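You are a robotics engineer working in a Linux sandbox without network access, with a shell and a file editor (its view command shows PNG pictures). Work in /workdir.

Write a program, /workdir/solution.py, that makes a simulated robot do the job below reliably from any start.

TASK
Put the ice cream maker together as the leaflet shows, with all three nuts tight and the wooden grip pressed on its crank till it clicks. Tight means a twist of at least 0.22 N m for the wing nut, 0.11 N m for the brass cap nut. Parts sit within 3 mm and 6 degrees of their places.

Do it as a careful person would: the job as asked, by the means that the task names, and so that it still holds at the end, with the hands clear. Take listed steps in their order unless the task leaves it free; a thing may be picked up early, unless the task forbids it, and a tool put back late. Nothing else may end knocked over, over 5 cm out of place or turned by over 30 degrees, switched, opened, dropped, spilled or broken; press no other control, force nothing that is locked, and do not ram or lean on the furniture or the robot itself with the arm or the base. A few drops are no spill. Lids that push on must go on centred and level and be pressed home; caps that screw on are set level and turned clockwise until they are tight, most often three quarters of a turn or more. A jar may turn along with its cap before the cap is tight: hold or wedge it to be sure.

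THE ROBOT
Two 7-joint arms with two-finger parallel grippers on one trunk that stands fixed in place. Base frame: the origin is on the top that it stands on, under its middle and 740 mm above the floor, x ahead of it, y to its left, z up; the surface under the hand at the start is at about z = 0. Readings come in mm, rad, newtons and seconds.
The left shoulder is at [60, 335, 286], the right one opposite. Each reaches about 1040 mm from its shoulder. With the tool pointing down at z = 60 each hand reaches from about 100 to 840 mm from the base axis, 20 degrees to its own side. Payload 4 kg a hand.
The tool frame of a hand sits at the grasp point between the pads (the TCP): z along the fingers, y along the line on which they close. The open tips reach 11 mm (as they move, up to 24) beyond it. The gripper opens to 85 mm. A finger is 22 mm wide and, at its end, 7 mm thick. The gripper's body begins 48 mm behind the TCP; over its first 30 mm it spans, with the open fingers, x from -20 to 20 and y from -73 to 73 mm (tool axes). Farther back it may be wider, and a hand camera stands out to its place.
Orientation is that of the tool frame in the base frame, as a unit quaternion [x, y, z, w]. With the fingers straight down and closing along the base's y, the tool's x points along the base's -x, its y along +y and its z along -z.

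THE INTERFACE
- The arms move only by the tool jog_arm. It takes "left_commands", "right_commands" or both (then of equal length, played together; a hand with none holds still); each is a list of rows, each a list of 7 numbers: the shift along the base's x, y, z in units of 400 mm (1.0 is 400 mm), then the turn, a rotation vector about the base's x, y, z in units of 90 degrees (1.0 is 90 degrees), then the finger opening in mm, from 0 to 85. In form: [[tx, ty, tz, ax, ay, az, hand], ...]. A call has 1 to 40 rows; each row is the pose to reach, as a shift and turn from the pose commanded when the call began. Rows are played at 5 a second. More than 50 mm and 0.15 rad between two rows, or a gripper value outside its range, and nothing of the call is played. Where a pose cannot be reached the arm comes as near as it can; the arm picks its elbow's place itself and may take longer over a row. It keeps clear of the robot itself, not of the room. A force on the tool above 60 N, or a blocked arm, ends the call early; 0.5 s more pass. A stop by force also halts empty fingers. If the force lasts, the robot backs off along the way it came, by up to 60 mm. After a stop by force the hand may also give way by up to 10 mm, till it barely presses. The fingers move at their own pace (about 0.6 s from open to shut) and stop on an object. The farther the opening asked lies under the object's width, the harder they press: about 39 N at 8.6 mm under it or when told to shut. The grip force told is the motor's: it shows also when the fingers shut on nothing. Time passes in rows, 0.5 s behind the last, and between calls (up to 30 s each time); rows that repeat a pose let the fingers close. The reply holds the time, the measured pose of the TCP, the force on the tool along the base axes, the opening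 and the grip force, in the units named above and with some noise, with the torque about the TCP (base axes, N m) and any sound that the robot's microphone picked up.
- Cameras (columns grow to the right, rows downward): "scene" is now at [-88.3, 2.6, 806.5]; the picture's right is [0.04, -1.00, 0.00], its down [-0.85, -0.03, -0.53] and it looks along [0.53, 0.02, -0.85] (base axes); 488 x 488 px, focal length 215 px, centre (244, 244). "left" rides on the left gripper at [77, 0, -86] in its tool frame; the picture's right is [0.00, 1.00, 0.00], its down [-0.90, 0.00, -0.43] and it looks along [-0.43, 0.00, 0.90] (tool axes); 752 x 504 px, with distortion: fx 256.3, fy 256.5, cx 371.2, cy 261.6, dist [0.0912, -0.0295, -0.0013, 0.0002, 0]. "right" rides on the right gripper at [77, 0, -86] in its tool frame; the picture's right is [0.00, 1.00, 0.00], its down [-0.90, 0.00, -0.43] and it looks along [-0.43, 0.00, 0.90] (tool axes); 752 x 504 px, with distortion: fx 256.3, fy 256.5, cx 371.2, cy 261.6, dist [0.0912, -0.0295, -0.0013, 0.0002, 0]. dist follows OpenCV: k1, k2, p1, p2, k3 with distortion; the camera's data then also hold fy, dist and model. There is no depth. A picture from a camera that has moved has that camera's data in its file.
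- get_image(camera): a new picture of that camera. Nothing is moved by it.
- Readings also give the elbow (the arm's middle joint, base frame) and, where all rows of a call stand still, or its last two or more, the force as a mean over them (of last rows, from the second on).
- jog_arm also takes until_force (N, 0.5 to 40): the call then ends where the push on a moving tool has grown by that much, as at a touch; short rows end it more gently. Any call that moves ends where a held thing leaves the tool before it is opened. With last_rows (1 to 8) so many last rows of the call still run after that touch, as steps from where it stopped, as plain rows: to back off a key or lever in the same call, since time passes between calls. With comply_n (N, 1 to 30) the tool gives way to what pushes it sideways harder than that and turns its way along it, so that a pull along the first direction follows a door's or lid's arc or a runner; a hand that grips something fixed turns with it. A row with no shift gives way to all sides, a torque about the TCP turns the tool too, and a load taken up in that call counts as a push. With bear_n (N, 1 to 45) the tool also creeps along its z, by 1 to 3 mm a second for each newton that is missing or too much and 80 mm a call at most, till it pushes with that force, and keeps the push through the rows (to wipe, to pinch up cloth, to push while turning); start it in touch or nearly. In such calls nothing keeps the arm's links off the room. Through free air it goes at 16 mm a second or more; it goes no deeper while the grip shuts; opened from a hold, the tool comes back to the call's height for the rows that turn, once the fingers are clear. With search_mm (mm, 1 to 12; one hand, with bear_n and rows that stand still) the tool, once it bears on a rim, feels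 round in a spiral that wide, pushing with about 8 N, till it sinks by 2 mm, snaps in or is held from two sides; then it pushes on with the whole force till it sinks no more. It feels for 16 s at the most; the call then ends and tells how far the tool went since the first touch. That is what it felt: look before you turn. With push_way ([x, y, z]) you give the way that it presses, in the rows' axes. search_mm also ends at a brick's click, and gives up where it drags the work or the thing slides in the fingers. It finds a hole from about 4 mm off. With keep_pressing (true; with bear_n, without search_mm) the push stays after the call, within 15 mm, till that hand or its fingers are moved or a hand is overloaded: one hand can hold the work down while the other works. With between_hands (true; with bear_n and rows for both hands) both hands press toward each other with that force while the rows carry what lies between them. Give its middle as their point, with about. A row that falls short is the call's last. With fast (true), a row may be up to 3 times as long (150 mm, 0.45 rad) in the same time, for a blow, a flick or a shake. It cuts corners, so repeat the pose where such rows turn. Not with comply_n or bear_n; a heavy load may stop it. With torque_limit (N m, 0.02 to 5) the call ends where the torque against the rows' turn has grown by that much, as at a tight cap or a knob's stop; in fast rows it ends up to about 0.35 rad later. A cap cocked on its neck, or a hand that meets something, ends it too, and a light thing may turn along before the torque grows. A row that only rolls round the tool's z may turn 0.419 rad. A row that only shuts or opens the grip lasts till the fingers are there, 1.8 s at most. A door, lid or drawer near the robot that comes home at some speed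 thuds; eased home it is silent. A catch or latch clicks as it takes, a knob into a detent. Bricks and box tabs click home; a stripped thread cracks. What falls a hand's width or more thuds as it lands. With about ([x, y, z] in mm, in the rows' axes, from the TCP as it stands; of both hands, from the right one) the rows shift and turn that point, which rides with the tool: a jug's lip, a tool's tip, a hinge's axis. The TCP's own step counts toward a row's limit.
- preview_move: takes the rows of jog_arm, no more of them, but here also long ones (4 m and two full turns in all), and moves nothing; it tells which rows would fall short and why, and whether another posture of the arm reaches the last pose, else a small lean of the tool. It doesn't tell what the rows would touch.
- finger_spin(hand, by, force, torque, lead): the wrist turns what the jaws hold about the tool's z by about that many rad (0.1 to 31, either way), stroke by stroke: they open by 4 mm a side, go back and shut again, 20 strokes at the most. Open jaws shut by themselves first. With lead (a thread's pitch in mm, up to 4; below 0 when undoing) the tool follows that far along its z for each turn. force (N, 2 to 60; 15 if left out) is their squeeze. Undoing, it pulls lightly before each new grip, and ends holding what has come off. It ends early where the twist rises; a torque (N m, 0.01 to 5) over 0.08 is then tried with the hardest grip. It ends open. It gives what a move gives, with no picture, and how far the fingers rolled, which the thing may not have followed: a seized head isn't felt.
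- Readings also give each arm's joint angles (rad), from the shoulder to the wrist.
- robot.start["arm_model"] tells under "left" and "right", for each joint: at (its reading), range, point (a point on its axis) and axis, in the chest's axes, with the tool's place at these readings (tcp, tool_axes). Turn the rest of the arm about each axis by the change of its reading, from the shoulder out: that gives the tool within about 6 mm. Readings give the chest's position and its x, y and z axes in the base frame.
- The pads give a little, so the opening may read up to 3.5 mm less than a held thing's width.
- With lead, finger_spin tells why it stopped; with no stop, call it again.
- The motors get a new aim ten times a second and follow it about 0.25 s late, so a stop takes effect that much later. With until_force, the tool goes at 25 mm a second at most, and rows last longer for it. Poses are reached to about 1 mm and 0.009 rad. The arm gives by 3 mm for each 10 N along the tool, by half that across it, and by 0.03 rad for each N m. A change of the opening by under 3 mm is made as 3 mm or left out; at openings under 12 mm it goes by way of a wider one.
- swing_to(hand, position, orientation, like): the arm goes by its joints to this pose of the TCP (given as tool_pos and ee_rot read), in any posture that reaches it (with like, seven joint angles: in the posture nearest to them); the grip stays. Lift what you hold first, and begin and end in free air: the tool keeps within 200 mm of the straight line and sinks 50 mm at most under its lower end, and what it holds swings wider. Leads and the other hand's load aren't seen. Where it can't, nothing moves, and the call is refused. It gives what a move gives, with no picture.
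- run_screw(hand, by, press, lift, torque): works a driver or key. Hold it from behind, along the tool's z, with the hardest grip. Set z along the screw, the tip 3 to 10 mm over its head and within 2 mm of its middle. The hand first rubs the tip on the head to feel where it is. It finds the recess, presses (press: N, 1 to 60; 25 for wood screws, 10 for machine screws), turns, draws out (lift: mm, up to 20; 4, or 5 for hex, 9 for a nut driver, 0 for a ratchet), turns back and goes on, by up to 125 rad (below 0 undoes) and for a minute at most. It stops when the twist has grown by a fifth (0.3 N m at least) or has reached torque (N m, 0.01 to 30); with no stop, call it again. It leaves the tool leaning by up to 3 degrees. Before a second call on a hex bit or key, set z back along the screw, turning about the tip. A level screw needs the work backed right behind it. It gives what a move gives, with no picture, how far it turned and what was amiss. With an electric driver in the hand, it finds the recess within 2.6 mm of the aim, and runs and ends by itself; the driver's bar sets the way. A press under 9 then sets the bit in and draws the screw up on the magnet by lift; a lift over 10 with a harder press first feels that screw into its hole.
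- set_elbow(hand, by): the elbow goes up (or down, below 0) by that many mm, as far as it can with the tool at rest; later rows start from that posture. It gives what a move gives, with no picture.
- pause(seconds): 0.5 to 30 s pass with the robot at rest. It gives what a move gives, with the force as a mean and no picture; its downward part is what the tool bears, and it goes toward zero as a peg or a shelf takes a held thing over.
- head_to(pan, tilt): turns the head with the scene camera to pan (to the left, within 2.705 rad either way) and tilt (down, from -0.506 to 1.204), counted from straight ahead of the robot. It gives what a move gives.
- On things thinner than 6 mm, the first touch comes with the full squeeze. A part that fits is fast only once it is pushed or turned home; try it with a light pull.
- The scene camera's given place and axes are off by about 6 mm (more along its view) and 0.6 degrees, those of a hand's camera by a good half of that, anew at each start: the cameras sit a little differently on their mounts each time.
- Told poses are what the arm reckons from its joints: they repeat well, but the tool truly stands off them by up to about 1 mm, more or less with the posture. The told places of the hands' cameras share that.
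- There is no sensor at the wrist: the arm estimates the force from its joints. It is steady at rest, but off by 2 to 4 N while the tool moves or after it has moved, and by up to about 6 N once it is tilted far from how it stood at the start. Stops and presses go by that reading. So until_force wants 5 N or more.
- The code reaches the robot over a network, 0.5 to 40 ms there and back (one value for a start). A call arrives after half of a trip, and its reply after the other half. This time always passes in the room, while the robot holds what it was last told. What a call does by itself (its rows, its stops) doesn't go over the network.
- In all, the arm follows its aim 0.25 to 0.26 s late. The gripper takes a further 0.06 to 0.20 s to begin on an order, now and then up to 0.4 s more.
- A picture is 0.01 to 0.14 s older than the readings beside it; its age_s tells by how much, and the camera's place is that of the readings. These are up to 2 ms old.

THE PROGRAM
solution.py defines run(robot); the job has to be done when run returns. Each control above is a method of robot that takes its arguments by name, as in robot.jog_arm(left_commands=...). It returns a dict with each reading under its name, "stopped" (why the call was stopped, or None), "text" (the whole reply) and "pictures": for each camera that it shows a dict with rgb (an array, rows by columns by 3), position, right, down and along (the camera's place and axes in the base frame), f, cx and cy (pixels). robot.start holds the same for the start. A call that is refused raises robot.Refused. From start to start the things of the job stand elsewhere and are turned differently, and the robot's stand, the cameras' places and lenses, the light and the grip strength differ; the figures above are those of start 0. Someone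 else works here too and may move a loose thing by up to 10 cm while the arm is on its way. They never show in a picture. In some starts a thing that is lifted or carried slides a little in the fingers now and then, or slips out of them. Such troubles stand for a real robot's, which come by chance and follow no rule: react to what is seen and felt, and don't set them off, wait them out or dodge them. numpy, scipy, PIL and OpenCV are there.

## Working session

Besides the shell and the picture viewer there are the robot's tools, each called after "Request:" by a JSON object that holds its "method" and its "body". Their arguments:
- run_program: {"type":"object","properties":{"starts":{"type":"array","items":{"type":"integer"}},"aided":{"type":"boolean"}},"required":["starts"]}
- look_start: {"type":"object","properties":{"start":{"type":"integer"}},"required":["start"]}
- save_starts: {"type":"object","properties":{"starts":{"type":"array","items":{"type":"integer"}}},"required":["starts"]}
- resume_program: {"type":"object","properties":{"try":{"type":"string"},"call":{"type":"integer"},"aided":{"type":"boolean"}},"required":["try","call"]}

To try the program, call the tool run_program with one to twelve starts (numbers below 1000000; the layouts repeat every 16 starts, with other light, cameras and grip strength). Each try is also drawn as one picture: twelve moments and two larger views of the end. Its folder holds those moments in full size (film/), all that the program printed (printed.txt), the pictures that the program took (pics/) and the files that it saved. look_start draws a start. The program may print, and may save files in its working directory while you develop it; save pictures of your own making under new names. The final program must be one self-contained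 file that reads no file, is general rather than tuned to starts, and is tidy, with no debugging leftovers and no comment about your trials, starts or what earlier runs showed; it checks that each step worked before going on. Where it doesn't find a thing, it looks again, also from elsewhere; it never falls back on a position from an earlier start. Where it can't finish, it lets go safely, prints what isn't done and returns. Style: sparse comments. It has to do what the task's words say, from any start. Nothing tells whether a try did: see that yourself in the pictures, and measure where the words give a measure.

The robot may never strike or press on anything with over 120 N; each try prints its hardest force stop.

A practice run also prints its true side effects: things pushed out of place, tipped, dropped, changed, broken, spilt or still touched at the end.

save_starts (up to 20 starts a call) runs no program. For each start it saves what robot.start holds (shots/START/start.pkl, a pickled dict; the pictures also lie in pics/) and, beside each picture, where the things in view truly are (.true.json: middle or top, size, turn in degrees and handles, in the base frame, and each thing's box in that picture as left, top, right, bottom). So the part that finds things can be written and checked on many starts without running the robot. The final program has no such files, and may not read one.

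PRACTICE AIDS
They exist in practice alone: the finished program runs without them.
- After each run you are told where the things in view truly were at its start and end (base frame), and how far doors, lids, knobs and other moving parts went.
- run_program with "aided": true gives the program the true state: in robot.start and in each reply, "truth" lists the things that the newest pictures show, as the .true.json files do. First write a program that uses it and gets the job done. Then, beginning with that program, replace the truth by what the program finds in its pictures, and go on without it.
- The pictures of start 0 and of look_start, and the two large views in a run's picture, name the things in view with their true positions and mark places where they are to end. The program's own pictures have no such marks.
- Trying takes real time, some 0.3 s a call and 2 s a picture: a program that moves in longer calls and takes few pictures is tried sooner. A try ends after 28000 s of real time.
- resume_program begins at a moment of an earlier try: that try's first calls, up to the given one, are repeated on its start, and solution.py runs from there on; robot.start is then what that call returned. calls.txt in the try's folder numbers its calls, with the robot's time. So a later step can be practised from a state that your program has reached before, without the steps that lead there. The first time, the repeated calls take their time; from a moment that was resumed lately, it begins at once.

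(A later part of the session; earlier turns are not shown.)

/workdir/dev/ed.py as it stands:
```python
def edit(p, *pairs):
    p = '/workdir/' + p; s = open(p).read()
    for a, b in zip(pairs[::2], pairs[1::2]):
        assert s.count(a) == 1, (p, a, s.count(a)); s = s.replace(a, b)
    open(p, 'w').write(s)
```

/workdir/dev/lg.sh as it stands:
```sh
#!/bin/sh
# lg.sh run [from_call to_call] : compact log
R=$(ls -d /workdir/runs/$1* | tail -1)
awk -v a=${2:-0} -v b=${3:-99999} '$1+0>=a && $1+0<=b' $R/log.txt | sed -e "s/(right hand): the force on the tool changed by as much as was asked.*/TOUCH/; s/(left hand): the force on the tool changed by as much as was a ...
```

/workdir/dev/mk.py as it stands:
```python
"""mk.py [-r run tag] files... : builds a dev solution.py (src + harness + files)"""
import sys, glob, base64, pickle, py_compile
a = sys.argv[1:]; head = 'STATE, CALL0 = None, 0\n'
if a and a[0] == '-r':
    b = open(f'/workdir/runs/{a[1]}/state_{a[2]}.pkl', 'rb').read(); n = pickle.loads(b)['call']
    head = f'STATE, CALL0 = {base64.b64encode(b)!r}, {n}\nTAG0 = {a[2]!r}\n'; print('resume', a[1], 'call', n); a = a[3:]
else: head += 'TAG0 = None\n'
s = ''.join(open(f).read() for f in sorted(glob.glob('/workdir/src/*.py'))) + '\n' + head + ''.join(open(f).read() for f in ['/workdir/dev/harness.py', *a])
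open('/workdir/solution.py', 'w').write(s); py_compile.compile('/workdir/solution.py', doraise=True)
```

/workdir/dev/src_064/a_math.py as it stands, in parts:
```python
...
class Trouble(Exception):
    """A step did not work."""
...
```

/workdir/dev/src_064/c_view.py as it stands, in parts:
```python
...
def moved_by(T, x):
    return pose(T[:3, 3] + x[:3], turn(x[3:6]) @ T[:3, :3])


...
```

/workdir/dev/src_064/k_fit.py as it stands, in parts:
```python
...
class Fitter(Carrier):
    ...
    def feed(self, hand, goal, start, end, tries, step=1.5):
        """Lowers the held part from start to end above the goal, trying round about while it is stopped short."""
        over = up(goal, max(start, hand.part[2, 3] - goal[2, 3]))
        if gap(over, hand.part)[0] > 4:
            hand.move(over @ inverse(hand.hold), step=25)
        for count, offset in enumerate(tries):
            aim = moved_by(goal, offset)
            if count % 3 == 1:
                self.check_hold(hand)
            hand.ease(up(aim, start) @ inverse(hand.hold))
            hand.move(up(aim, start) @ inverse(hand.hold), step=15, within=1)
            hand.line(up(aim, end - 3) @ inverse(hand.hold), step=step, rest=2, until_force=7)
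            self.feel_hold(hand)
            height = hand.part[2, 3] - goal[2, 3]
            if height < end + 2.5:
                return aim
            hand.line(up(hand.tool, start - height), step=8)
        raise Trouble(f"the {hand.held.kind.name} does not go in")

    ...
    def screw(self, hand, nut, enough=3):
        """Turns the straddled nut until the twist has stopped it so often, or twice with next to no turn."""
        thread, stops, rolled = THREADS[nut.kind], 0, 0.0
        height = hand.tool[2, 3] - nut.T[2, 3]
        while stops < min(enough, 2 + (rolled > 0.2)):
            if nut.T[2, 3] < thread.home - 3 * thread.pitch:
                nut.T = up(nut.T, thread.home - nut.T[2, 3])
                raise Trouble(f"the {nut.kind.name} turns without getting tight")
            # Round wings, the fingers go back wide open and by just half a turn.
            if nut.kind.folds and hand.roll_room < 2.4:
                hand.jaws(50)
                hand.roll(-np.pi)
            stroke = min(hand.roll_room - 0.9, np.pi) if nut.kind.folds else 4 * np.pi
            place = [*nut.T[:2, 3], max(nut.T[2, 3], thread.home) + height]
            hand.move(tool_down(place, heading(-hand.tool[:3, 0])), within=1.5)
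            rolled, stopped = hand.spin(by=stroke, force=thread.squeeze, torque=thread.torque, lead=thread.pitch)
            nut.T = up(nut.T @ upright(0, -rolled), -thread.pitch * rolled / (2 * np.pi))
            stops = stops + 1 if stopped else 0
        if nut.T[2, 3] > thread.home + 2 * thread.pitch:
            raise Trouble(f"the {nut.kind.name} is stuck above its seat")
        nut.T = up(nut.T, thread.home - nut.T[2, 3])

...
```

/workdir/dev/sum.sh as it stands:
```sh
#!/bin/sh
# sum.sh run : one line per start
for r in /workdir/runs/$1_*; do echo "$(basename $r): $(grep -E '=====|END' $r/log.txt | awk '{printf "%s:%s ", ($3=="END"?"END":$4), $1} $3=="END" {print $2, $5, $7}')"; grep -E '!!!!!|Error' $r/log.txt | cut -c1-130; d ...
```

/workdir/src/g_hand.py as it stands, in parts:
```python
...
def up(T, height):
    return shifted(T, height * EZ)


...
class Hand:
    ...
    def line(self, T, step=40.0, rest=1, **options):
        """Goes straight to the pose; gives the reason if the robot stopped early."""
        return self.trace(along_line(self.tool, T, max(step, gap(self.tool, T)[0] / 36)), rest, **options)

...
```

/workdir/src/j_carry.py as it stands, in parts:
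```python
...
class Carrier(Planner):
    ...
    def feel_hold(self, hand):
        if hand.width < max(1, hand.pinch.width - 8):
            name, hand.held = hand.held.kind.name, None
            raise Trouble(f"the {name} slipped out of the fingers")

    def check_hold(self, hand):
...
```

View /tmp/m.png

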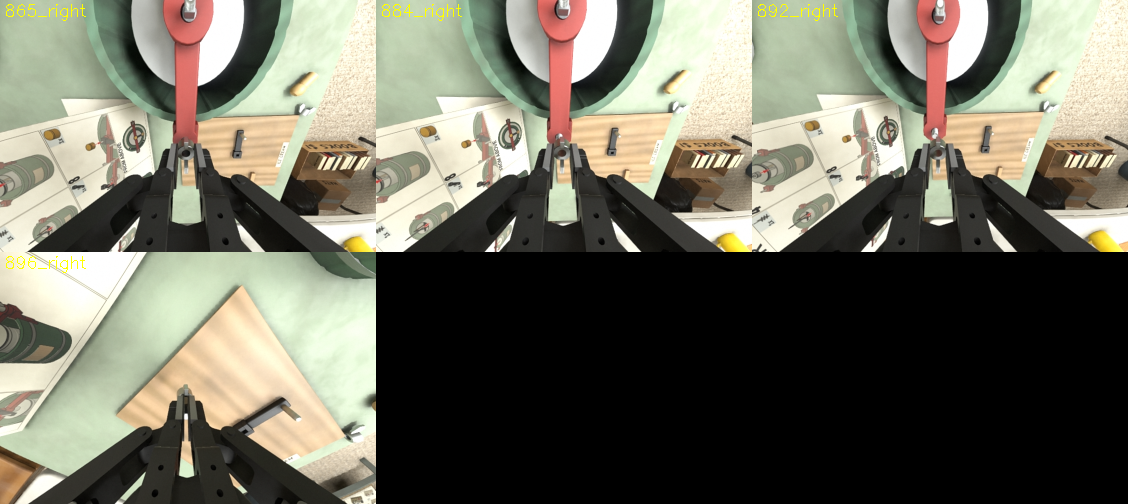

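```bash
cd /workdir && cp -r src dev/src_065 && grep -n "Pinch" src/*.py | head -5 && python3 - <<'E'
exec(open('dev/ed.py').read())
edit('src/j_carry.py', '''        if hand.width < max(1, hand.pinch.width - 8):
            name, hand.held = hand.held.kind.name, None
            raise Trouble(f"the {name} slipped out of the fingers")
''', '''        name = hand.held.kind.name
        if hand.width < 1:
            hand.held = None
            raise Trouble(f"the {name} slipped out of the fingers")
        if hand.width < hand.pinch.width - 8:
            hand.pinch = hand.pinch._replace(width=hand.width)
            raise Trouble(f"the {name} has slid and hangs by a thin place")
''')
edit('src/k_fit.py', '''        for count, offset in enumerate(tries):
            aim = moved_by(goal, offset)
            if count % 3 == 1:
''', '''        aims, stops, enough = [moved_by(goal, offset) for offset in tries], [], end + 2.5
        while aims:
            aim = aims.pop(0)
            if len(stops) % 3 == 1:
''', '''            if height < end + 2.5:
                return aim
            hand.line(up(hand.tool, start - height), step=8)
''', '''            if height < enough:
                return aim
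            hand.line(up(hand.tool, start - height), step=8)
            # Told heights can be a little off: a stop well below another one was in after all, and is tried again.
            stops.append((height, aim))
            before, enough = enough, np.clip(height - 3.5, enough, end + 4.5)
            aims = [tried for stop, tried in stops if before <= stop < enough] + aims
''', '''thread.home - 3 * thread.pitch''', '''thread.home - 5 * thread.pitch''',
'''            stroke = min(hand.roll_room - 0.9, np.pi) if nut.kind.folds else 4 * np.pi
''', '''            # The hand can creep up with a nut that has not taken yet, so the first turn is made stroke by stroke.
            taken = nut.T[2, 3] < thread.start - thread.pitch
            stroke = min(hand.roll_room - 0.9, np.pi) if nut.kind.folds else 4 * np.pi if taken else 2.2
''')
E
sed -n 1,140p src/i_plan.py
```

```text
src/e_parts.py:67:class Pinch(NamedTuple):
src/e_parts.py:77:    return [Pinch(height * EZ + radius * way, way, width, depth, cost)
src/e_parts.py:190:    pinches=[Pinch(13 * EZ, EY, 35, 9), *all_round(17, 35, 5, 0.6), Pinch(22 * EZ, EX, 35, 8, 2.0)])
src/e_parts.py:194:    pinches=[Pinch(7 * EZ, EY, 22, 5), Pinch(np.array([30, 0, 5]), EY, 16, 3.5, 0.8),
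src/e_parts.py:195:             Pinch(np.array([65, 0, 22]), EX, 8, 5, 2.0)])


# ---------------------------------------------------------------- choosing grasps

BULGES = np.r_[np.concatenate(WRIST), box(-30, 30, -45, 45, -100, -58), box(-14, 14, -50, 50, -38, -22)]
BULGES = BULGES[ConvexHull(BULGES).vertices]
NARROW = 14
DETOUR = 3.0


class Access(NamedTuple):
    """How a hand gets to a grasp: with open fingers from behind, with the thing from above."""
    cost: float
    tool: np.ndarray
    opening: float
    lift: np.ndarray
    behind: np.ndarray
    above: np.ndarray


class Plan(NamedTuple):
    """One carry: to the part's seat if goals is None, else to one of the goals on the table."""
    cost: float
    hand: Hand
    grasp: np.ndarray
    pinch: Pinch
    goals: object


def awkwardness(hand, kind, poses, grasps, widths):
    """A quick estimate of the cost of each grasp (columns) with the thing at each pose (rows)."""
    R = poses[:, :3, :3].transpose(0, 2, 1)
    places, pointing = grasps[:, :3, 3] @ R + poses[:, None, :3, 3], grasps[:, :3, 2] @ R
    upward = np.einsum("pi,gij->pgj", poses[:, 2, :3], grasps[:, :3, :3])
    tips = (places[..., 2] + tip_reach(widths) * upward[..., 2] - 11 * np.abs(upward[..., 0])
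            - (widths / 2 + 7.5) * np.abs(upward[..., 1]))
    possible = (upward[..., 2] < 0.05) & (np.abs(upward[..., 1]) < 0.6) & (tips > kind.lowest(poses)[:, None] + 0.85)
    upward, places, pointing = upward[possible], places[possible], pointing[possible]
    lowest = places[:, 2] + (upward @ BULGES.T).min(1)
    cost = np.full(possible.shape, np.inf)
    cost[possible] = np.where(lowest > 7, hand.arm.strain(places, pointing), np.inf) + (
        (np.arccos(np.clip(-upward[:, 2], -1, 1)) / 0.9) ** 2 + (upward[:, 1] / 0.3) ** 2
        + np.maximum(20 - lowest, 0) / 8)
    return cost


def ranked(costs, count):
    """The indices of the lowest finite costs."""
    order = np.argsort(costs, None)[:count]
    return zip(*np.unravel_index(order[np.isfinite(costs.flat[order])], costs.shape))


class Planner(Cell):
    """Chooses how to take a part and where to put it down on the way."""

    def access(self, hand, thing, T, grasp, width, rise=None):
        """The way to the grasp with the thing at T: lying about, or in its seat if rise is given."""
        kind, tool = thing.kind, T @ grasp
        obstacles = self.obstacles(thing)
        if not is_clear(*carried(hand_balls(round(width)), tool), obstacles):
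            return None
        way = [back(tool, share * STAND_OFF) for share in (0, 0.15, 0.4, 0.7, 1)]
        loose, cost = self.obstacles(thing, *self.boards), np.inf
        for play, handicap in ((20, 0.0), (12, 0.7), (7, 3.0)):
            balls = carried(hand_balls(round(width + play)), way)
            if handicap < cost and is_clear(*balls, obstacles + [(kind.bulk, T)] * (hand.held is not thing)):
                for margin, price in ((2, 1.6), (7, 0.6)):
                    sunk = [(board.kind.shape, up(board.T, -margin)) for board in self.boards if board.T is not None]
                    handicap += price * (not is_clear(*balls, loose + sunk, margin))
                if handicap < cost:
                    cost, opening = handicap, round(width + play)
        if np.isinf(cost):
            return None
        lift = (rise or 50) * EZ
        if rise is None:
            load = np.r_[hand_balls(round(width)), kind.balls_at(inverse(grasp))]
            for aside in (0 * EZ, *ring(20, 0, 8), None):
                if aside is None:
                    cost += 5
                elif is_clear(*carried(load, [shifted(tool, k * (lift + aside)) for k in (0.3, 0.6, 1)]), loose):
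                    lift = lift + aside
                    break
        for margin, price in ((40, 0), (NARROW, 4)):
            found = hand.posture_for(tool, obstacles, ([way[-1]], [shifted(tool, lift)]), margin)
            if found:
                return Access(cost + price + 0.5 * hand.arm.cost(np.array(found)).max(), tool, opening, lift, *found[1:])
        return None

    def low_way(self, hand, thing, grasp, width, q, put):
        """The corners of a straight carry close over the table, from the posture q to above the access, or None."""
        A, B, obstacles = hand.arm.tool_at(q), hand.arm.tool_at(put.above), self.obstacles(thing)
        load = np.r_[hand_balls(round(width)), thing.kind.balls_at(inverse(grasp))]
        for corners, line in (([B], (A, B)), ([up(A, 45), up(B, 45), B], (up(A, 45), up(B, 45)))):
            if is_clear(*carried(load + [0, 0, 0, 8], along_line(*line, 10)), obstacles):
                return corners if hand.glides(q, [*corners, put.tool, back(put.tool, STAND_OFF)], obstacles) else None
        return None

    def spot_costs(self, thing, X):
        """How far these places fall short of being level, roomy and within easy reach."""
        floors, reach = self.floors(X), min(thing.kind.radius, 60) + 12
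        room = depth_within(self.table, X) - thing.kind.radius
        cost = np.where(room > 40, 2 * np.maximum(1 - room / 140, 0) ** 2, np.inf)
        cost += np.min([((norm(X - hand.arm.shoulder) - 580) / 200) ** 2 for hand in self.hands], 0)
        for aside in ring(0.7 * reach + 8, 0, 12):
            cost[self.floors(X + aside) != floors] = np.inf
        for shape, T in self.obstacles(thing):
            skin = apply(T, np.concatenate(shape.skins))
            skin = skin[skin[:, 2] > (9.5 if shape.solids[0] is SLAB else 0)]
            room = cKDTree(skin[:, :2]).query(X[:, :2])[0] - reach
            cost += np.where(room > 10, 3 * np.maximum(1 - room / (50 + min(skin[:, 2].max(), 150)), 0) ** 2, np.inf)
        return cost

    def free_spots(self, thing, T, count=5):
        """Good places for the thing, as points on the table or on a board, with their costs."""
        X = grid(np.arange(200.0, 720, 15), np.arange(-420.0, 520, 15), [0])
        X[:, 2] = self.floors(X)
        cost, spots = self.spot_costs(thing, X), []
        cost += norm((X - T[:3, 3])[:, :2]) / 150
        if thing.kind.rolls:
            cost += X[:, 2] / 10 + np.maximum(240 - depth_within(self.table, X), 0) / 60
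        while len(spots) < count and np.isfinite(cost.min()):
            spots.append((X[cost.argmin()], cost.min()))
            cost[norm(X - spots[-1][0]) < 90] = np.inf
        return spots

    def stopovers(self, thing, T, share=1.0, more=()):
        """Poses to let go of the thing in, those it then comes to rest in, and their costs.

        Upright ones come first, then ones lying about like T. The hand turns it only that share of the way.
        """
        kind, now = thing.kind, T[2, :3]
        lying = [rest for rest in sum(kind.rests, []) if abs(rest[2]) < 0.1]
        side = kind.nearest(lying, now) if lying else now
        turns = [(side, EZ)] * (kind is not dasher_kind)
        if lying and (now[2] < 0.9 or abs(kind.rests[0][0][2]) < 0.1):
            turns.append((now, side))
        spots, balls = self.free_spots(thing, T), kind.balls_at(np.eye(4), 10)
        for start, end in turns + [(way, way) for way in more]:
            found = []
            for (spot, cost), yaw in itertools.product(spots, np.arange(24) * 15 * DEG):
```

```bash
cd /workdir && python3 dev/mk.py dev/job.py && python3 -c "import ast;ast.parse(open('solution.py').read())"
```

```text
(no output)
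```

Request:
{"method": "run_program", "body": {"starts": [276,280,282,283,262,269]}}

```text
start 276: the program ran to its end; ended at 1898 s after 719 calls; force stops 0; side effects: none; picture: runs/066_start276/film.png
truly, at the start (base frame, mm): ice cream pail middle [265.0, -101.0, 104.0], turned -135.0 degrees; cream can middle [104.0, 156.0, 81.0], turned 143.0 degrees; dasher middle [74.0, 75.0, 36.0], turned -109.0 degrees; can lid middle [482.0, -261.0, 21.0], turned 93.0 degrees; cross frame middle [676.0, -249.0, 29.0], turned -134.0 degrees; crank arm middle [574.0, -166.0, 26.0], turned 131.0 degrees; wing nut middle [495.0, 147.0, 8.0], turned -106.0 degrees; wing nut middle [539.0, 37.0, 8.0], turned 132.0 degrees; brass cap nut middle [562.0, -73.0, 18.0], turned 166.0 degrees; crank grip middle [488.0, -43.0, 12.0], turned -89.0 degrees; ice cream parts board middle [592.0, -205.0, 9.0], turned 131.0 degrees; ice cream maker leaflet middle [376.0, -483.0, 133.0], turned 135.0 degrees; ice cream parts board middle [209.0, 180.0, 9.0], turned 135.0 degrees
truly, at the end (base frame, mm): ice cream pail middle [266.0, -101.0, 104.0], turned -137.0 degrees; cream can middle [266.0, -99.0, 89.0], turned -24.0 degrees; can lid middle [266.0, -100.0, 166.0], turned 52.0 degrees; cross frame middle [266.0, -100.0, 192.0], turned 43.0 degrees; crank arm middle [243.0, -76.0, 222.0], turned 133.0 degrees; wing nut middle [185.0, -175.0, 205.0], turned -159.0 degrees; wing nut middle [346.0, -26.0, 205.0], turned 6.0 degrees; brass cap nut middle [265.0, -100.0, 226.0], turned 137.0 degrees; crank grip middle [220.0, -51.0, 237.0], turned 61.0 degrees; ice cream maker leaflet middle [377.0, -487.0, 133.0], turned 135.0 degrees
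truly, parts that move: toaster browning dial turns from 0 (shut) to 250 (open) degrees: 100 at the start, 100 to 100 on the way, 100 at the end; toaster cancel button slides from 0 (shut) to 2 (open) mm: -0 at the start, -0 to -0 on the way, -0 at the end
The ice cream maker is put together.

start 280: the program ran to its end; ended at 2258 s after 877 calls; force stops 0; side effects: none; picture: runs/066_start280/film.png
truly, at the start (base frame, mm): ice cream pail middle [382.0, -28.0, 104.0], turned 135.0 degrees; cream can middle [187.0, 102.0, 79.0], turned 83.0 degrees; dasher middle [481.0, 123.0, 31.0], turned 82.0 degrees; can lid middle [539.0, -182.0, 21.0], turned -113.0 degrees; cross frame middle [761.0, -163.0, 29.0], turned -120.0 degrees; crank arm middle [640.0, -93.0, 26.0], turned 135.0 degrees; wing nut middle [425.0, 129.0, 8.0], turned 155.0 degrees; wing nut middle [636.0, 117.0, 8.0], turned -45.0 degrees; brass cap nut middle [531.0, 148.0, 10.0], turned 3.0 degrees; crank grip middle [568.0, -17.0, 12.0], turned 150.0 degrees; ice cream parts board middle [275.0, 245.0, 9.0], turned 133.0 degrees; ice cream maker leaflet middle [438.0, -416.0, 133.0], turned 144.0 degrees
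truly, at the end (base frame, mm): ice cream pail middle [383.0, -27.0, 104.0], turned 133.0 degrees; cream can middle [382.0, -28.0, 89.0], turned -53.0 degrees; can lid middle [383.0, -28.0, 166.0], turned 81.0 degrees; cross frame middle [383.0, -28.0, 192.0], turned -46.0 degrees; crank arm middle [408.0, -6.0, 221.0], turned 41.0 degrees; wing nut middle [458.0, -107.0, 205.0], turned -50.0 degrees; wing nut middle [307.0, 53.0, 205.0], turned -70.0 degrees; brass cap nut middle [384.0, -28.0, 226.0], turned 79.0 degrees; crank grip middle [433.0, 17.0, 237.0], turned -105.0 degrees; ice cream maker leaflet middle [438.0, -416.0, 133.0], turned 144.0 degrees
truly, parts that move: toaster cancel button slides from 0 (shut) to 2 (open) mm: -0 at the start, -0 to -0 on the way, -0 at the end; toaster browning dial turns from 0 (shut) to 250 (open) degrees: 100 at the start, 100 to 100 on the way, 100 at the end
Trouble in tightening the cap nut: the left arm did not get there (stopped (left hand): the held thing left the tool; the commanded pose is now the measured one)
Trouble in freeing the left hand: the cap nut slipped out of the fingers
The ice cream maker is put together.

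start 282: the program ran to its end; ended at 3089 s after 1096 calls; force stops 0; side effects: none; picture: runs/066_start282/film.png
truly, at the start (base frame, mm): ice cream pail middle [311.0, -170.0, 104.0], turned 135.0 degrees; cream can middle [135.0, -48.0, 78.0], turned 133.0 degrees; dasher middle [330.0, 24.0, 32.0], turned 75.0 degrees; can lid middle [498.0, -294.0, 21.0], turned 135.0 degrees; cross frame middle [674.0, -339.0, 29.0], turned 44.0 degrees; crank arm middle [569.0, -234.0, 26.0], turned 135.0 degrees; wing nut middle [721.0, -374.0, 8.0], turned 110.0 degrees; wing nut middle [655.0, -130.0, 16.0], turned 25.0 degrees; brass cap nut middle [534.0, -43.0, 10.0], turned -162.0 degrees; crank grip middle [717.0, -167.0, 16.0], turned 45.0 degrees; ice cream maker leaflet middle [370.0, -550.0, 133.0], turned 139.0 degrees
truly, at the end (base frame, mm): ice cream pail middle [311.0, -171.0, 104.0], turned 136.0 degrees; cream can middle [310.0, -172.0, 89.0], turned -72.0 degrees; can lid middle [312.0, -171.0, 166.0], turned 91.0 degrees; cross frame middle [312.0, -170.0, 192.0], turned 136.0 degrees; crank arm middle [336.0, -147.0, 221.0], turned 45.0 degrees; wing nut middle [233.0, -94.0, 205.0], turned 56.0 degrees; wing nut middle [390.0, -248.0, 205.0], turned -35.0 degrees; brass cap nut middle [313.0, -170.0, 226.0], turned 111.0 degrees; crank grip middle [360.0, -122.0, 236.0], turned -49.0 degrees; ice cream maker leaflet middle [370.0, -550.0, 133.0], turned 139.0 degrees
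truly, parts that move: toaster browning dial turns from 0 (shut) to 250 (open) degrees: 100 at the start, 100 to 100 on the way, 100 at the end; toaster cancel button slides from 0 (shut) to 2 (open) mm: -0 at the start, -0 to -0 on the way, -0 at the end; toaster lever slides from 0 (shut) to 76 (open) mm: -0 at the start, -0 to -0 on the way, -0 at the end
The ice cream maker is put together.

start 283: the program ran to its end; ended at 2420 s after 935 calls; force stops 0; side effects: none; picture: runs/066_start283/film.png
truly, at the start (base frame, mm): ice cream pail middle [315.0, -159.0, 104.0], turned 135.0 degrees; cream can middle [393.0, 62.0, 77.0], turned 68.0 degrees; dasher middle [210.0, 176.0, 40.0], turned -64.0 degrees; can lid middle [458.0, -335.0, 21.0], turned -60.0 degrees; cross frame middle [654.0, -376.0, 23.0], turned -121.0 degrees; crank arm middle [560.0, -258.0, 26.0], turned -20.0 degrees; wing nut middle [484.0, 28.0, 8.0], turned -150.0 degrees; wing nut middle [527.0, -147.0, 9.0], turned -95.0 degrees; brass cap nut middle [686.0, -137.0, 10.0], turned -29.0 degrees; crank grip middle [523.0, -55.0, 12.0], turned 47.0 degrees; ice cream maker leaflet middle [340.0, -540.0, 133.0], turned 133.0 degrees
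truly, at the end (base frame, mm): ice cream pail middle [308.0, -163.0, 104.0], turned 130.0 degrees; cream can middle [307.0, -163.0, 89.0], turned 134.0 degrees; can lid middle [307.0, -163.0, 166.0], turned -65.0 degrees; cross frame middle [307.0, -163.0, 192.0], turned -51.0 degrees; crank arm middle [332.0, -141.0, 221.0], turned 40.0 degrees; wing nut middle [378.0, -248.0, 205.0], turned 9.0 degrees; wing nut middle [238.0, -78.0, 205.0], turned 176.0 degrees; brass cap nut middle [308.0, -162.0, 226.0], turned 23.0 degrees; crank grip middle [358.0, -119.0, 237.0], turned -53.0 degrees; ice cream maker leaflet middle [340.0, -540.0, 133.0], turned 133.0 degrees
truly, parts that move: toaster browning dial turns from 0 (shut) to 250 (open) degrees: 100 at the start, 100 to 100 on the way, 100 at the end; toaster cancel button slides from 0 (shut) to 2 (open) mm: -0 at the start, -0 to -0 on the way, -0 at the end; toaster lever slides from 0 (shut) to 76 (open) mm: -0 at the start, -0 to -0 on the way, -0 at the end
Trouble in tightening wing nut 1: the wing nut slipped out of the fingers
Trouble in tightening the cap nut: the cap nut slipped out of the fingers
Trouble in tightening the cap nut: the right arm did not get there (stopped (right hand): the held thing left the tool; the commanded pose is now the measured one)
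Trouble in freeing the right hand: the cap nut slipped out of the fingers
The ice cream maker is put together.

start 262: the program ran to its end; ended at 2458 s after 978 calls; force stops 0; side effects: none; picture: runs/066_start262/film.png
truly, at the start (base frame, mm): ice cream pail middle [382.0, -28.0, 104.0], turned 135.0 degrees; cream can middle [233.0, 154.0, 81.0], turned -92.0 degrees; dasher middle [424.0, 121.0, 32.0], turned 120.0 degrees; can lid middle [569.0, -152.0, 21.0], turned 135.0 degrees; cross frame middle [722.0, -192.0, 29.0], turned -135.0 degrees; crank arm middle [640.0, -93.0, 26.0], turned 135.0 degrees; wing nut middle [814.0, -173.0, 8.0], turned 46.0 degrees; wing nut middle [679.0, 74.0, 8.0], turned -155.0 degrees; brass cap nut middle [748.0, -317.0, 10.0], turned 19.0 degrees; crank grip middle [616.0, 95.0, 12.0], turned 26.0 degrees; ice cream maker leaflet middle [453.0, -393.0, 133.0], turned 134.0 degrees; ice cream parts board middle [292.0, 257.0, 9.0], turned 133.0 degrees
truly, at the end (base frame, mm): ice cream pail middle [381.0, -28.0, 104.0], turned 128.0 degrees; cream can middle [380.0, -29.0, 89.0], turned 31.0 degrees; can lid middle [379.0, -28.0, 166.0], turned 105.0 degrees; cross frame middle [380.0, -28.0, 192.0], turned -52.0 degrees; crank arm middle [406.0, -7.0, 221.0], turned 37.0 degrees; wing nut middle [449.0, -114.0, 205.0], turned -122.0 degrees; wing nut middle [313.0, 59.0, 205.0], turned -172.0 degrees; brass cap nut middle [381.0, -27.0, 226.0], turned -59.0 degrees; crank grip middle [433.0, 13.0, 237.0], turned 96.0 degrees; ice cream maker leaflet middle [453.0, -393.0, 133.0], turned 134.0 degrees
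truly, parts that move: toaster browning dial turns from 0 (shut) to 250 (open) degrees: 100 at the start, 100 to 100 on the way, 100 at the end; toaster cancel button slides from 0 (shut) to 2 (open) mm: -0 at the start, -0 to -0 on the way, -0 at the end
Trouble in tightening wing nut 2: the right hand did not get there (stopped in row 11 (right hand): the held thing left the tool; the commanded pose is now the measured one)
Trouble in freeing the right hand: the wing nut slipped out of the fingers
Trouble in tightening the cap nut: the right arm did not get there (stopped (right hand): the held thing left the tool; the commanded pose is now the measured one)
Trouble in freeing the right hand: the cap nut slipped out of the fingers
Trouble in pressing the grip on: the right arm did not get there (stopped (right hand): the held thing left the tool; the commanded pose is now the measured one)
Trouble in freeing the right hand: the grip slipped out of the fingers
The ice cream maker is put together.

start 269: the program ran to its end; ended at 2026 s after 788 calls; force stops 0; side effects: none; picture: runs/066_start269/film.png
truly, at the start (base frame, mm): ice cream pail middle [382.0, -99.0, 104.0], turned 135.0 degrees; cream can middle [247.0, 57.0, 81.0], turned -149.0 degrees; dasher middle [241.0, 417.0, 32.0], turned -19.0 degrees; can lid middle [576.0, -215.0, 21.0], turned 132.0 degrees; cross frame middle [727.0, -262.0, 29.0], turned -138.0 degrees; crank arm middle [669.0, -142.0, 26.0], turned 51.0 degrees; wing nut middle [542.0, 95.0, 8.0], turned -128.0 degrees; wing nut middle [623.0, -61.0, 9.0], turned -127.0 degrees; brass cap nut middle [428.0, 62.0, 10.0], turned -120.0 degrees; crank grip middle [642.0, -3.0, 12.0], turned -80.0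 degrees; ice cream maker leaflet middle [401.0, -454.0, 133.0], turned 127.0 degrees; ice cream parts board middle [279.0, 180.0, 9.0], turned 135.0 degrees; ice cream parts board middle [669.0, -198.0, 9.0], turned 132.0 degrees
truly, at the end (base frame, mm): ice cream pail middle [383.0, -97.0, 104.0], turned 134.0 degrees; cream can middle [382.0, -98.0, 89.0], turned 124.0 degrees; can lid middle [382.0, -97.0, 166.0], turned 118.0 degrees; cross frame middle [383.0, -96.0, 192.0], turned -46.0 degrees; crank arm middle [408.0, -74.0, 221.0], turned 41.0 degrees; wing nut middle [307.0, -18.0, 205.0], turned -55.0 degrees; wing nut middle [459.0, -177.0, 205.0], turned -57.0 degrees; brass cap nut middle [384.0, -96.0, 226.0], turned 69.0 degrees; crank grip middle [433.0, -51.0, 236.0], turned -96.0 degrees; ice cream maker leaflet middle [401.0, -454.0, 133.0], turned 127.0 degrees
truly, parts that move: toaster browning dial turns from 0 (shut) to 250 (open) degrees: 100 at the start, 100 to 100 on the way, 100 at the end; toaster cancel button slides from 0 (shut) to 2 (open) mm: -0 at the start, -0 to -0 on the way, -0 at the end; toaster lever slides from 0 (shut) to 76 (open) mm: -0 at the start, -0 to -0 on the way, -0 at the end
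The ice cream maker is put together.
```

```bash
cd /workdir && cat dev/mk.py; ls dev; sh dev/sum.sh 066
```

```text
"""mk.py [-r run tag] files... : builds a dev solution.py (src + harness + files)"""
import sys, glob, base64, pickle, py_compile
a = sys.argv[1:]; head = 'STATE, CALL0 = None, 0\n'
if a and a[0] == '-r':
    b = open(f'/workdir/runs/{a[1]}/state_{a[2]}.pkl', 'rb').read(); n = pickle.loads(b)['call']
    head = f'STATE, CALL0 = {base64.b64encode(b)!r}, {n}\nTAG0 = {a[2]!r}\n'; print('resume', a[1], 'call', n); a = a[3:]
else: head += 'TAG0 = None\n'
s = ''.join(open(f).read() for f in sorted(glob.glob('/workdir/src/*.py'))) + '\n' + head + ''.join(open(f).read() for f in ['/workdir/dev/harness.py', *a])
open('/workdir/solution.py', 'w').write(s); py_compile.compile('/workdir/solution.py', doraise=True)
ba.py
base.py
both.sh
build.sh
crop.py
drop.py
ed.py
exp.py
explore.py
fing.pk
fingers.py
harness.py
job.py
lg.sh
lib.py
mem.sh
mk.py
mon.sh
mont.py
offline.py
settled0.pkl
settled1.pkl
show.sh
src_061
src_063
src_064
src_065
sum.sh
t1.py
t2.py
tcase.py
tdrop.py
tfeed.py
tflip.py
thold.py
tnear.py
tplan.py
troute.py
tsettle.py
tshaft.py
tsight.py
tsmall.py
tstop.py
tsurvey.py
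x16.py
x20.py
x30.py
xc.py
ys.sh
066_start262: 0:0 1:33 2:68 3:150 4:193 5:232 6:372 7:591 8:636 9:768 10:971 END:978 2458s 191 761
396  994s !!!!! TROUBLE the right hand did not get there (stopped in row 11 (right hand): the held thing left the tool; the comman
660 1597s !!!!! TROUBLE the right arm did not get there (stopped (right hand): the held thing left the tool; the commanded pose is
826 2151s !!!!! TROUBLE the right arm did not get there (stopped (right hand): the held thing left the tool; the commanded pose is
066_start269: 0:0 1:33 2:69 3:111 4:176 5:216 6:388 7:573 8:614 9:695 10:781 END:788 2026s 142 702
066_start276: 0:0 1:34 2:66 3:111 4:153 5:192 6:332 7:469 8:515 9:595 10:678 END:719 1898s 120 731
066_start280: 0:0 1:33 2:68 3:146 4:193 5:232 6:371 7:540 8:584 9:755 10:870 END:877 2258s 158 620
611 1471s !!!!! TROUBLE the left arm did not get there (stopped (left hand): the held thing left the tool; the commanded pose is n
066_start282: 0:0 1:56 2:94 3:140 4:181 5:229 6:573 7:832 8:886 9:965 10:1089 END:1096 3089s 586 712
066_start283: 0:0 1:33 2:74 3:119 4:163 5:201 6:391 7:576 8:623 9:844 10:928 END:935 2420s 199 573
258  548s !!!!! TROUBLE the wing nut slipped out of the fingers
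684 1639s !!!!! TROUBLE the cap nut slipped out of the fingers
736 1753s !!!!! TROUBLE the right arm did not get there (stopped (right hand): the held thing left the tool; the commanded pose is
```

```bash
cd /workdir && cat dev/harness.py; cat dev/offline.py; cat dev/tnear.py; sed -n 40,66p src/e_parts.py
```

```text
# ================= dev harness
import base64, pickle, time, traceback
np.set_printoptions(precision=1, suppress=True, linewidth=220)
LOG = open('log.txt', 'w')
class Proxy:
    def __init__(s, robot): s.r, s.start, s.Refused, s.n, s.t = robot, robot.start, robot.Refused, CALL0, 0
    def __getattr__(s, name):
        def call(**kw):
            try: o = getattr(s.r, name)(**kw)
            except s.Refused as e: log('REFUSED', name, e); raise
            if name == 'swing_to' and (o['stopped'] or np.abs(np.array(kw['like']) - o[kw['hand'] + '_joint angles']).max() > 0.3): log('SWING', o[kw['hand'] + '_joint angles'], np.round(kw['like'], 2).tolist(), np.round(kw['position']))
            s.n += 1; s.t = o.get('time', s.t)
            extra = {k: v for k, v in o.items() if not any(x in k for x in ('tool_pos', 'ee_rot', 'wrist_force', '_moment', '_width', 'grasp_force', 'joint', 'elbow', 'chest', 'head', 'truth', 'pictures', 'text', 'time', 'stopped', 'mean force', 'taken', 'stops so far'))}
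            if name not in ('get_image', 'preview_move') and (extra or o['stopped'] or len(kw) > 1 and name == 'jog_arm'):
                h = kw.get('hand') or ('left' if 'left_commands' in kw else 'right')
                log('    ', name, h[0], {k: v for k, v in kw.items() if 'commands' not in k and k not in ('position', 'orientation', 'like', 'hand')}, o[h + '_tool_pos'], 'F', o[h + '_wrist_force'], 'Mz', o[h + '_moment'][2], 'w', o[h + '_width'], np.array(o[h + '_joint angles']) if name == 'finger_spin' else '', (o['stopped'] or '').replace('stopped in ', '').replace('the commanded pose now lies on the row', '')[:110], extra or '')
            return o
        return call
def log(*a):
    print('%3d %4.0fs' % (PX.n, PX.t), *a, file=LOG, flush=True)
def fmt(x):
    if isinstance(x, Thing): return x.kind.name
    if isinstance(x, Kind): return x.name
    if isinstance(x, Hand): return x.side
    if isinstance(x, np.ndarray) and x.shape == (4, 4): return '%s z%s yaw %.1f' % (x[:3, 3], np.array2string(x[:3, 2], precision=3), heading(x[:3, 0]) / DEG)
    if isinstance(x, (float, np.floating)): return '%.2f' % x
    if isinstance(x, (list, tuple)): return '(' + ', '.join(fmt(y) for y in x) + ')' if len(x) < 3 and not any(isinstance(y, View) for y in x) else '[%d]' % len(x)
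    if isinstance(x, (bool, np.bool_, int, str)) or x is None: return str(x)
    return '.'
def watch(owner, name, after=None):
    f = owner[name] if isinstance(owner, dict) else getattr(owner, name)
    def g(*a, **k):
        t = time.process_time()
        try: r = f(*a, **k)
        except Trouble as e: log(name, 'TROUBLE', e); raise
        t = time.process_time() - t
        log(name, *[fmt(x) for x in a if isinstance(x, (Thing, Kind))], '->', fmt(r), after(r, *a) or '' if after else '', '(%.1fs)' % t if t > 1.5 else '')
        return r
    if isinstance(owner, dict): owner[name] = g
    else: setattr(owner, name, g)
def snap(view, items, name):
    c = view.project(apply(items[0][1], items[0][0].middle)); half = int(np.clip(view.f[0] * norm(items[0][0].points - items[0][0].middle).max() / norm(apply(items[0][1], items[0][0].middle) - view.eye) * 1.3 + 25, 60, 300)); s = 260 / half
    M = np.array([[s, 0, 260 - s * c[0]], [0, s, 260 - s * c[1]]]); im = cv2.warpAffine(view.rgb[..., ::-1], M, (520, 520), flags=cv2.INTER_CUBIC)
    for k, (shape, T) in enumerate(items):
        for u in view.contour(shape, T, step=max(1, 7 / s))[1] @ M[:, :2].T + M[:, 2]:
            cv2.circle(im, tuple((u * 16).astype(int).tolist()), 16, [(255, 255, 0), (255, 0, 255), (0, 255, 255)][k % 3], -1, cv2.LINE_AA, 4)
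    cv2.imwrite('v%03d_%s.jpg' % (PX.n, name.replace(' ', '')), im)
    pickle.dump((view.picture, view.camera, view.tool, view.tint, [T for _, T in items], getattr(view, 'width', 85)), open('v%03d_%s.pkl' % (PX.n, name.replace(' ', '')), 'wb'))
TRUE = {'pail': 'ice cream pail', 'can': 'cream can', 'dasher': 'dasher', 'lid': 'can lid', 'frame': 'cross frame', 'crank': 'crank arm', 'cap nut': 'brass cap nut', 'grip': 'crank grip', 'wing nut': 'wing nut'}
def truth(name, cam='scene'):
    if 'truth' in PX.start:
        log('   TRUTH', name, [(t['centre'], t['yaw'], t['tilt'], t['foot_top_z']) for t in PX.get_image(camera=cam)['truth'] if t['name'] == TRUE[name]])
def save_state(job, tag):
    state = dict(things=[(t.T, t.built_in) for t in job.things], table=job.table, hands=[(h.told_mount, h.mount, h.tint, h.opening, None if h.held is None else job.things.index(h.held), h.hold, getattr(h, 'pinch', None) and tuple(h.pinch)) for h in job.hands], start={k: START[k] for k in ('arm_model', 'chest position', 'pictures')}, call=PX.n)
    state['start']['pictures'] = {k: {a: b for a, b in v.items() if a != 'rgb'} for k, v in state['start']['pictures'].items()}
    pickle.dump(state, open('state_%s.pkl' % tag, 'wb')); log('STATE', tag, 'call', PX.n)
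def make(cls, robot):
    global PX, START
    PX = Proxy(robot); START = PX.start
    if STATE is None: return cls(PX)
    state = pickle.loads(base64.b64decode(STATE)); START = PX.start = {**PX.start, **state['start']}
    for k in HANDS: START['pictures'][k]['rgb'] = np.zeros((504, 752, 3), np.uint8)
    job = cls(PX); job.table, job.calibrated = state['table'], True
    for t, x in zip(job.things, state['things']): t.T, t.built_in = x
    for h, x in zip(job.hands, state['hands']):
        h.told_mount, h.mount, h.tint, h.opening, k, h.hold, p = x; h.held = None if k is None else job.things[k]; h.release_opening = p[2] + 20 if p else 85; h.pinch = p and Pinch(*p)
    return job

def _studied(r, c, t, views):
    if t.T is not None: snap(views[-1], [(t.kind.shape, t.T)], t.kind.name); return fmt(t.T) + ' like ' + ' '.join('%.2f' % likeness(t.kind, t.T, [v], c.occluders(t)) for v in views[-3:])
watch(Cell, 'study', _studied)
watch(Cell, 'survey')
watch(Hand, 'route', None) if 0 else None
def _held(r, c, h):
    snap(r, [(h.held.kind.shape, r.tool @ h.hold)], 'hold_' + h.held.kind.name)
    return '%s pinch at %s axis %s w %.1f sup %.2f' % (h.held.kind.name, apply(h.hold, h.pinch.point), np.array2string(h.hold[:3, 2], precision=3), h.width, support(h.held.kind.shape, r.tool @ h.hold, [r]))
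watch(Carrier, 'check_hold', _held)
def _planned(p, c, t, *a, **k):
    if p is None: return 'BLOCKED'
    A = t.T @ p.grasp
    return '%s cost %.1f lean %.0f/%.0f pinch %s w%.0f at %s %s' % (p.hand.side, p.cost, between(A[:3, 2], -EZ) / DEG, np.arcsin(A[2, 1]) / DEG, p.pinch.point, p.pinch.width, apply(inverse(p.grasp), p.pinch.point), 'final' if p.goals is None else fmt(p.goals[0]))
watch(Planner, 'plan', _planned)
watch(Carrier, 'pick')
watch(Carrier, 'close_in', lambda r, c, h, t, v: 'low %.1f' % (t.kind.lowest(t.T) - c.floors(t.middle[None])[0]))
watch(Planner, 'push_plan', lambda r, c, t: r and '%s from %s by %s lean %.0f' % (r[0].side, r[2][:3, 3], (r[3] - r[2])[:3, 3], lean_of(r[2])))
def lean_of(G): return between(G[:3, 2], -EZ) / DEG
def around(T): return np.array([T @ upright(0, a) for a in np.arange(24) * 15 * DEG])
def pic(h, name, items=None):
    v = h.look()
    if items: snap(v, items, name)
    else: cv2.imwrite('v%03d_%s.jpg' % (PX.n, name), v.rgb[..., ::-1])
    return v
exec(open('/workdir/dev/lib.py').read())
TRUE = {'pail': 'ice cream pail', 'can': 'cream can', 'dasher': 'dasher', 'lid': 'can lid', 'frame': 'cross frame', 'crank': 'crank arm', 'cap nut': 'brass cap nut', 'grip': 'crank grip', 'wing nut': 'wing nut', 'board': 'ice cream parts board', 'leaflet': 'ice cream maker leaflet'}
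class Fake:
    class Refused(Exception): pass
def rundir(i): return glob.glob(f'/workdir/runs/01[45]_start{16 + i % 16}')[0]
def offline(i, cls=None, tag='examined', run=None):
    state = pickle.load(open((run or rundir(i)) + f'/state_{tag}.pkl', 'rb'))
    r = Fake(); r.start = {**pickle.load(open(f'/workdir/shots/{16 + i % 16}/start.pkl', 'rb')), **state['start']}
    job = (cls or Cell)(r); job.table, job.calibrated = state['table'], True
    for t, x in zip(job.things, state['things']): t.T, t.built_in = x
    for h, x in zip(job.hands, state['hands']):
        h.told_mount, h.mount, h.tint = x[:3]; T = h.arm.forward(h.home[None])[0][0]
        job.reply.update({h.side + '_tool_pos': T[:3, 3], h.side + '_ee_rot': Rotation.from_matrix(T[:3, :3]).as_quat(), h.side + '_joint angles': h.home})
    return job
def run_views(c, run, upto=None):
    """views of the survey, from the run's pictures"""
    out = []; scene = None
    for f in sorted(glob.glob(run + '/pics/*.png')):
        side = f[:-4].split('_')[-1]
        if f.split('/')[-1].startswith('000'): continue
        p = json.load(open(f[:-3] + 'json')); p['rgb'] = cv2.imread(f)[..., ::-1].copy()
        if side == 'scene':
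            scene = View(p, told_camera(p), robot=[(STAND, np.eye(4))] + [h.as_obstacle() for h in c.hands]); scene.tint = table_tint([scene]); break
        out.append(c.hands[side == 'right'].view_of(p))
    return out, scene
def vload(run, name):
    z = pickle.load(open(glob.glob(f'/workdir/runs/{run}/{name}*.pkl')[0], 'rb'))
    return View(z[0], z[1], z[2], z[5], [(STAND, np.eye(4))], z[3]), z[4]
exec(open('/workdir/dev/offline.py').read())
only = os.environ.get('ONLY', 'grip')
for i in map(int, sys.argv[1:]):
    c = offline(i, Job); out = []; rng=np.random.default_rng(i+int(os.environ.get('SEED',0)))
    for t, T in zip(c.things, pickle.load(open('/workdir/dev/settled%d.pkl' % (i > 23), 'rb'))[i]): t.T = T
    if c.pail.T[1, 1] < 0: c.pail.T = c.pail.T @ upright(0, np.pi)
    for t in (c.can, c.dasher, c.lid, c.frame, *c.wing_nuts, c.crank, c.cap, c.grip):
        if t.kind.name == only: break
        t.T = c.seats(t)[0]; t.built_in = True
    k = t.kind; rests = (k.rests[0][-1:] if os.environ.get('FLIP') else k.rests[0][:1]) if t is c.grip else k.rests[0]
    for n in range(int(os.environ.get('N', 3))):
        # let it run from a random free place until it meets something
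        while True:
            p = np.r_[c.pail.middle[:2] + rng.normal(0, 200, 2), 0]; T = shifted(k.resting(rests[rng.integers(len(rests))], rng.uniform(0, 7), 0), p); d = level(rng.uniform(0, 7)) * 2
            free = lambda T: is_clear(*carried(k.balls_at(np.eye(4), -0.3), up(T, .4)), c.obstacles(t)) and depth_within(c.table, T[:3, 3]) > 40
            if norm(p[:2] - c.pail.middle[:2]) < 100 or not free(T) or p[0] + p[1] < 150: continue
            for _ in range(100):
                if not free(shifted(T, d)): break
                T = shifted(T, d)
            else: continue
            if depth_within(c.table, T[:3, 3]) > 45: break
        t.T = T; t0 = time.time(); txt = ''; m = t.middle; T0 = T
        what = min(c.about(t), key=lambda o: norm(apply(o.T, np.concatenate(o.kind.bulk.skins)) - m).min()).kind.name[:4]
        try:
            for n in range(8):
                p = c.plan(t, 3 + n / 2)
                if p is None:
                    q = c.push_plan(t)
                    if q is None: raise Trouble('')
                    txt += 'P'; t.T = shifted(t.T, (q[3] - q[2])[:3, 3] * 0.9); t.T=up(t.T,c.floors(t.middle[None])[0]-k.lowest(t.T)); continue
                if p.goals is None: txt += 'F'; break
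                t.T = p.goals[0]; txt += 'S' if t.T[2, 2] > .9 else 'L'
            else: txt+=' FAIL'
        except Trouble as e: txt += ' FAIL'
        if "FAIL" in txt or "PPP" in txt: pickle.dump([(x.T if x is not t else T0, x.built_in) for x in c.things], open("/tmp/near_%d_%d_%.0f.pkl" % (i, c.things.index(t), m[0]), "wb"))
        out.append('%s(%.0f,%.0f) %s%s' % (what, *m[:2], txt, ' %.0fs' % (time.time() - t0) if time.time() - t0 > 20 else ''))
    print(i % 16, '|'.join(out), flush=True)
             [ring(8, 48.6)], [ring(4.5, 0, 16)])
SLAB = box(-120, 120, -150, 150, 0, 8)
LABEL = np.array([(-42, -149, 8), (42, -149, 8), (42, -136, 8), (-42, -136, 8)], float)
CAN_BOARD = Shape([SLAB, lathe((40, 8), (40, 19), at=(0, -74))], [LABEL])
FRAME_BOARD = Shape([SLAB, box(-114, -61, -76, -64, 8, 18), box(-114, -61, 64, 76, 8, 18)], [LABEL])
LEAFLET = Shape([np.r_[box(-210, 210, -96, -94, 0, 1), box(-210, 210, 54, 56, 264, 265)],
                 box(-210, 210, -94, 96, 0, 2)])

# The robot's column and the posts of its arms.
STAND = Shape([lathe((44, 0), (44, 85), sides=16), box(-135, 74, -25, 25, 80, 110),
               rod(np.array([0, 0, 120]), np.array([-110, 0, 700]), 22),
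               *[lathe((47, 0), (47, 160), (55, 260), (55, 335), sides=16, at=(60, y)) for y in (-330, 330)]])
# The head, and a wall that keeps each arm from reaching round behind the column.
KEEP_OUT = Shape([box(-170, -30, -70, 70, 680, 860), box(-600, -135, -5, 5, 80, 860)])


def staves(profile, count):
    """A hollow wall as convex pieces."""
    rings = np.array([ring(r, z, count) for r, z in profile])
    return [np.r_[rings[:, k - 1], rings[:, k]] for k in range(count)]


def leaning(tilt, side=90):
    """The upward direction in a thing that leans by tilt degrees, with that side of it raised."""
    return level(side * DEG) * np.sin(tilt * DEG) + EZ * np.cos(tilt * DEG)
```

```bash
cd /workdir && X='STATE|uf7|until_force|finger_spin|locate |find_pail' W=150 sh dev/lg.sh 066_start282 229 575
```

```text
229 582s ===== 5 tightening wing nut 1
235 590s study wing nut -> [1] [ 712.5 -379.5 15.9] z[ 0.737 0.308 -0.602] yaw 112.7 like 0.59 
239 598s study wing nut -> [2] [ 711.4 -379.7 14.9] z[ 0.801 0.323 -0.504] yaw 112.4 like 0.57 0.63 
239 598s plan wing nut -> [5] right cost 10.3 lean 1/1 pinch [ 0. 0. 17.] w38 at [-3.5 0. 18.6] [ 710. -402. 8.5] z[0. 1. 0.] yaw 180.0 
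244 606s study wing nut -> [3] [ 710.1 -379. 8.6] z[ 0.937 0.351 -0.001] yaw 110.5 like 0.24 0.58 0.58 (2.3s)
244 606s pick wing nut -> False (2.6s)
248 620s study wing nut -> () [ 710.5 -378.9 8.6] z[ 0.934 0.358 -0.001] yaw 111.0 like 0.07 (4.7s)
294 780s survey -> [7] (74.8s)
298 818s study wing nut -> [1] [ 652.3 -121.8 23.9] z[ 0.306 -0.738 -0.602] yaw 22.5 like 0.60 
302 827s study wing nut -> [2] [ 651.7 -121.1 23.2] z[ 0.339 -0.778 -0.528] yaw 24.0 like 0.61 0.40 (3.0s)
302 827s plan wing nut -> [5] right cost 11.7 lean 2/-1 pinch [ 0. 0. 17.] w38 at [ 3.5 0. 18.6] [ 611. -160.4 16.5] z[-0.5 0.866 0. ] yaw -150.0 
307 843s study wing nut -> () [ 651.7 -121.1 23.2] z[ 0.339 -0.778 -0.528] yaw 24.0 like 0.61 0.40 0.43 (6.8s)
307 843s pick wing nut -> False (7.0s)
312 862s study wing nut -> [1] [ 649.1 -118.8 23.9] z[ 0.337 -0.724 -0.602] yaw 25.0 like 0.39 (1.8s)
316 876s study wing nut -> [2] [ 650.5 -119.8 16.6] z[ 0.395 -0.919 -0.001] yaw 23.3 like 0.03 0.77 (1.9s)
316 876s plan wing nut -> [5] right cost 7.5 lean 30/0 pinch [ 0. 0. 17.] w38 at [ 3.5 0. 18.6] [ 605. -150. 8.] yaw 15.0 
325 895s close_in wing nut -> True low -0.5 
326 898s jog_arm r uf8 [660.5, -141.5, 33.9] F [-0.5, -1.0, 2.0] Mz 0.18 w 58.1 
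331 904s check_hold -> . wing nut pinch at [ 3.3 -0.1 18.4] axis [ 0.869 -0.015 -0.495] w 38.6 sup 0.86 
331 904s pick wing nut -> True 
332 907s bring -> [ 605. -150. 8.] yaw 15.0 LOW q [ 1.1 1.3 0.8 1. 0.2 1.4 -2. ] 
334 908s check_hold -> . wing nut pinch at [ 3.3 -0. 18.4] axis [ 0.865 -0.018 -0.501] w 38.6 sup 0.84 
336 912s jog_arm r uf8 [600.2, -133.2, 40.9] F [-4.3, -3.6, 0.1] Mz 0.79 w 38.6 
337 914s jog_arm r uf6 [600.2, -132.7, 33.2] F [-3.1, -2.3, 4.5] Mz 0.54 w 38.6 
345 925s study wing nut -> () [ 604.8 -149.7 9.9] z[0.003 0.003 1. ] yaw 15.3 like 0.11 (4.3s)
368 992s survey -> [7] (52.3s)
372 1031s study wing nut -> () [ 781.3 -524.7 20.2] z[ 0.76 -0.182 -0.624] yaw 76.3 like 0.06 (4.2s)
410 1177s SWING [0.728, -0.024, -0.335, 1.806, 0.129, 1.463, -2.239] [1.08, -0.03, 0.0, 1.82, 0.14, 1.47, -2.26] [220. 120. 335.]
441 1276s survey -> [7] (78.1s)
445 1301s study wing nut -> () [ 771.1 -537.7 19.5] z[ 0.736 -0.188 -0.651] yaw 75.9 like 0.34 (4.4s)
468 1375s survey -> [7] (63.7s)
471 1414s study wing nut -> [1] [ 605.9 -150.4 8. ] yaw 16.1 like 0.76 
474 1420s study wing nut -> [2] [ 605.6 -150.3 8. ] yaw 15.3 like 0.77 0.15 (1.6s)
474 1420s plan wing nut -> [5] right cost 0.1 lean 0/-0 pinch [0. 0. 9.] w17 at [ 0. 0. 18.3] final 
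483 1432s close_in wing nut -> True low 0.0 
484 1435s jog_arm r uf8 [605.9, -151.4, 35.1] F [-0.8, -2.3, -0.9] Mz 0.21 w 37.4 
489 1439s check_hold -> . wing nut pinch at [-0.3 0. 17.9] axis [-0.005 0.002 -1. ] w 16.4 sup 0.78 
489 1439s pick wing nut -> True 
489 1439s ROUTE right wing nut [85, 135, 311, 261] 0.1s
492 1445s bring -> [ 388.6 -248.7 199.1] z[0.001 0. 1. ] yaw -0.2 LOW q [ 0.3 0.1 0. 1.9 -0. 1.1 -0.2] 
495 1447s check_hold -> . wing nut pinch at [-0.4 -0. 17.9] axis [ 0.016 -0.015 -1. ] w 16.4 sup 0.80 
495 1447s pin_top -> . [ 390.2 -248.1 207. ] from [-0.5 -0.5 0. ] eye [ -0. -1. 145.4] 
501 1458s feed -> [ 390.2 -248.1 200.6] yaw -0.1 held at [ 389.1 -248.3 200.8] z[0.008 0.003 1. ] yaw -0.1 
511 1468s jog_arm r uf8 [390.7, -248.5, 228.2] F [-1.4, -2.2, 0.1] Mz 0.26 w 46.0 
569 1685s screw wing nut -> None 
573 1689s ===== 6 tightening wing nut 2
```

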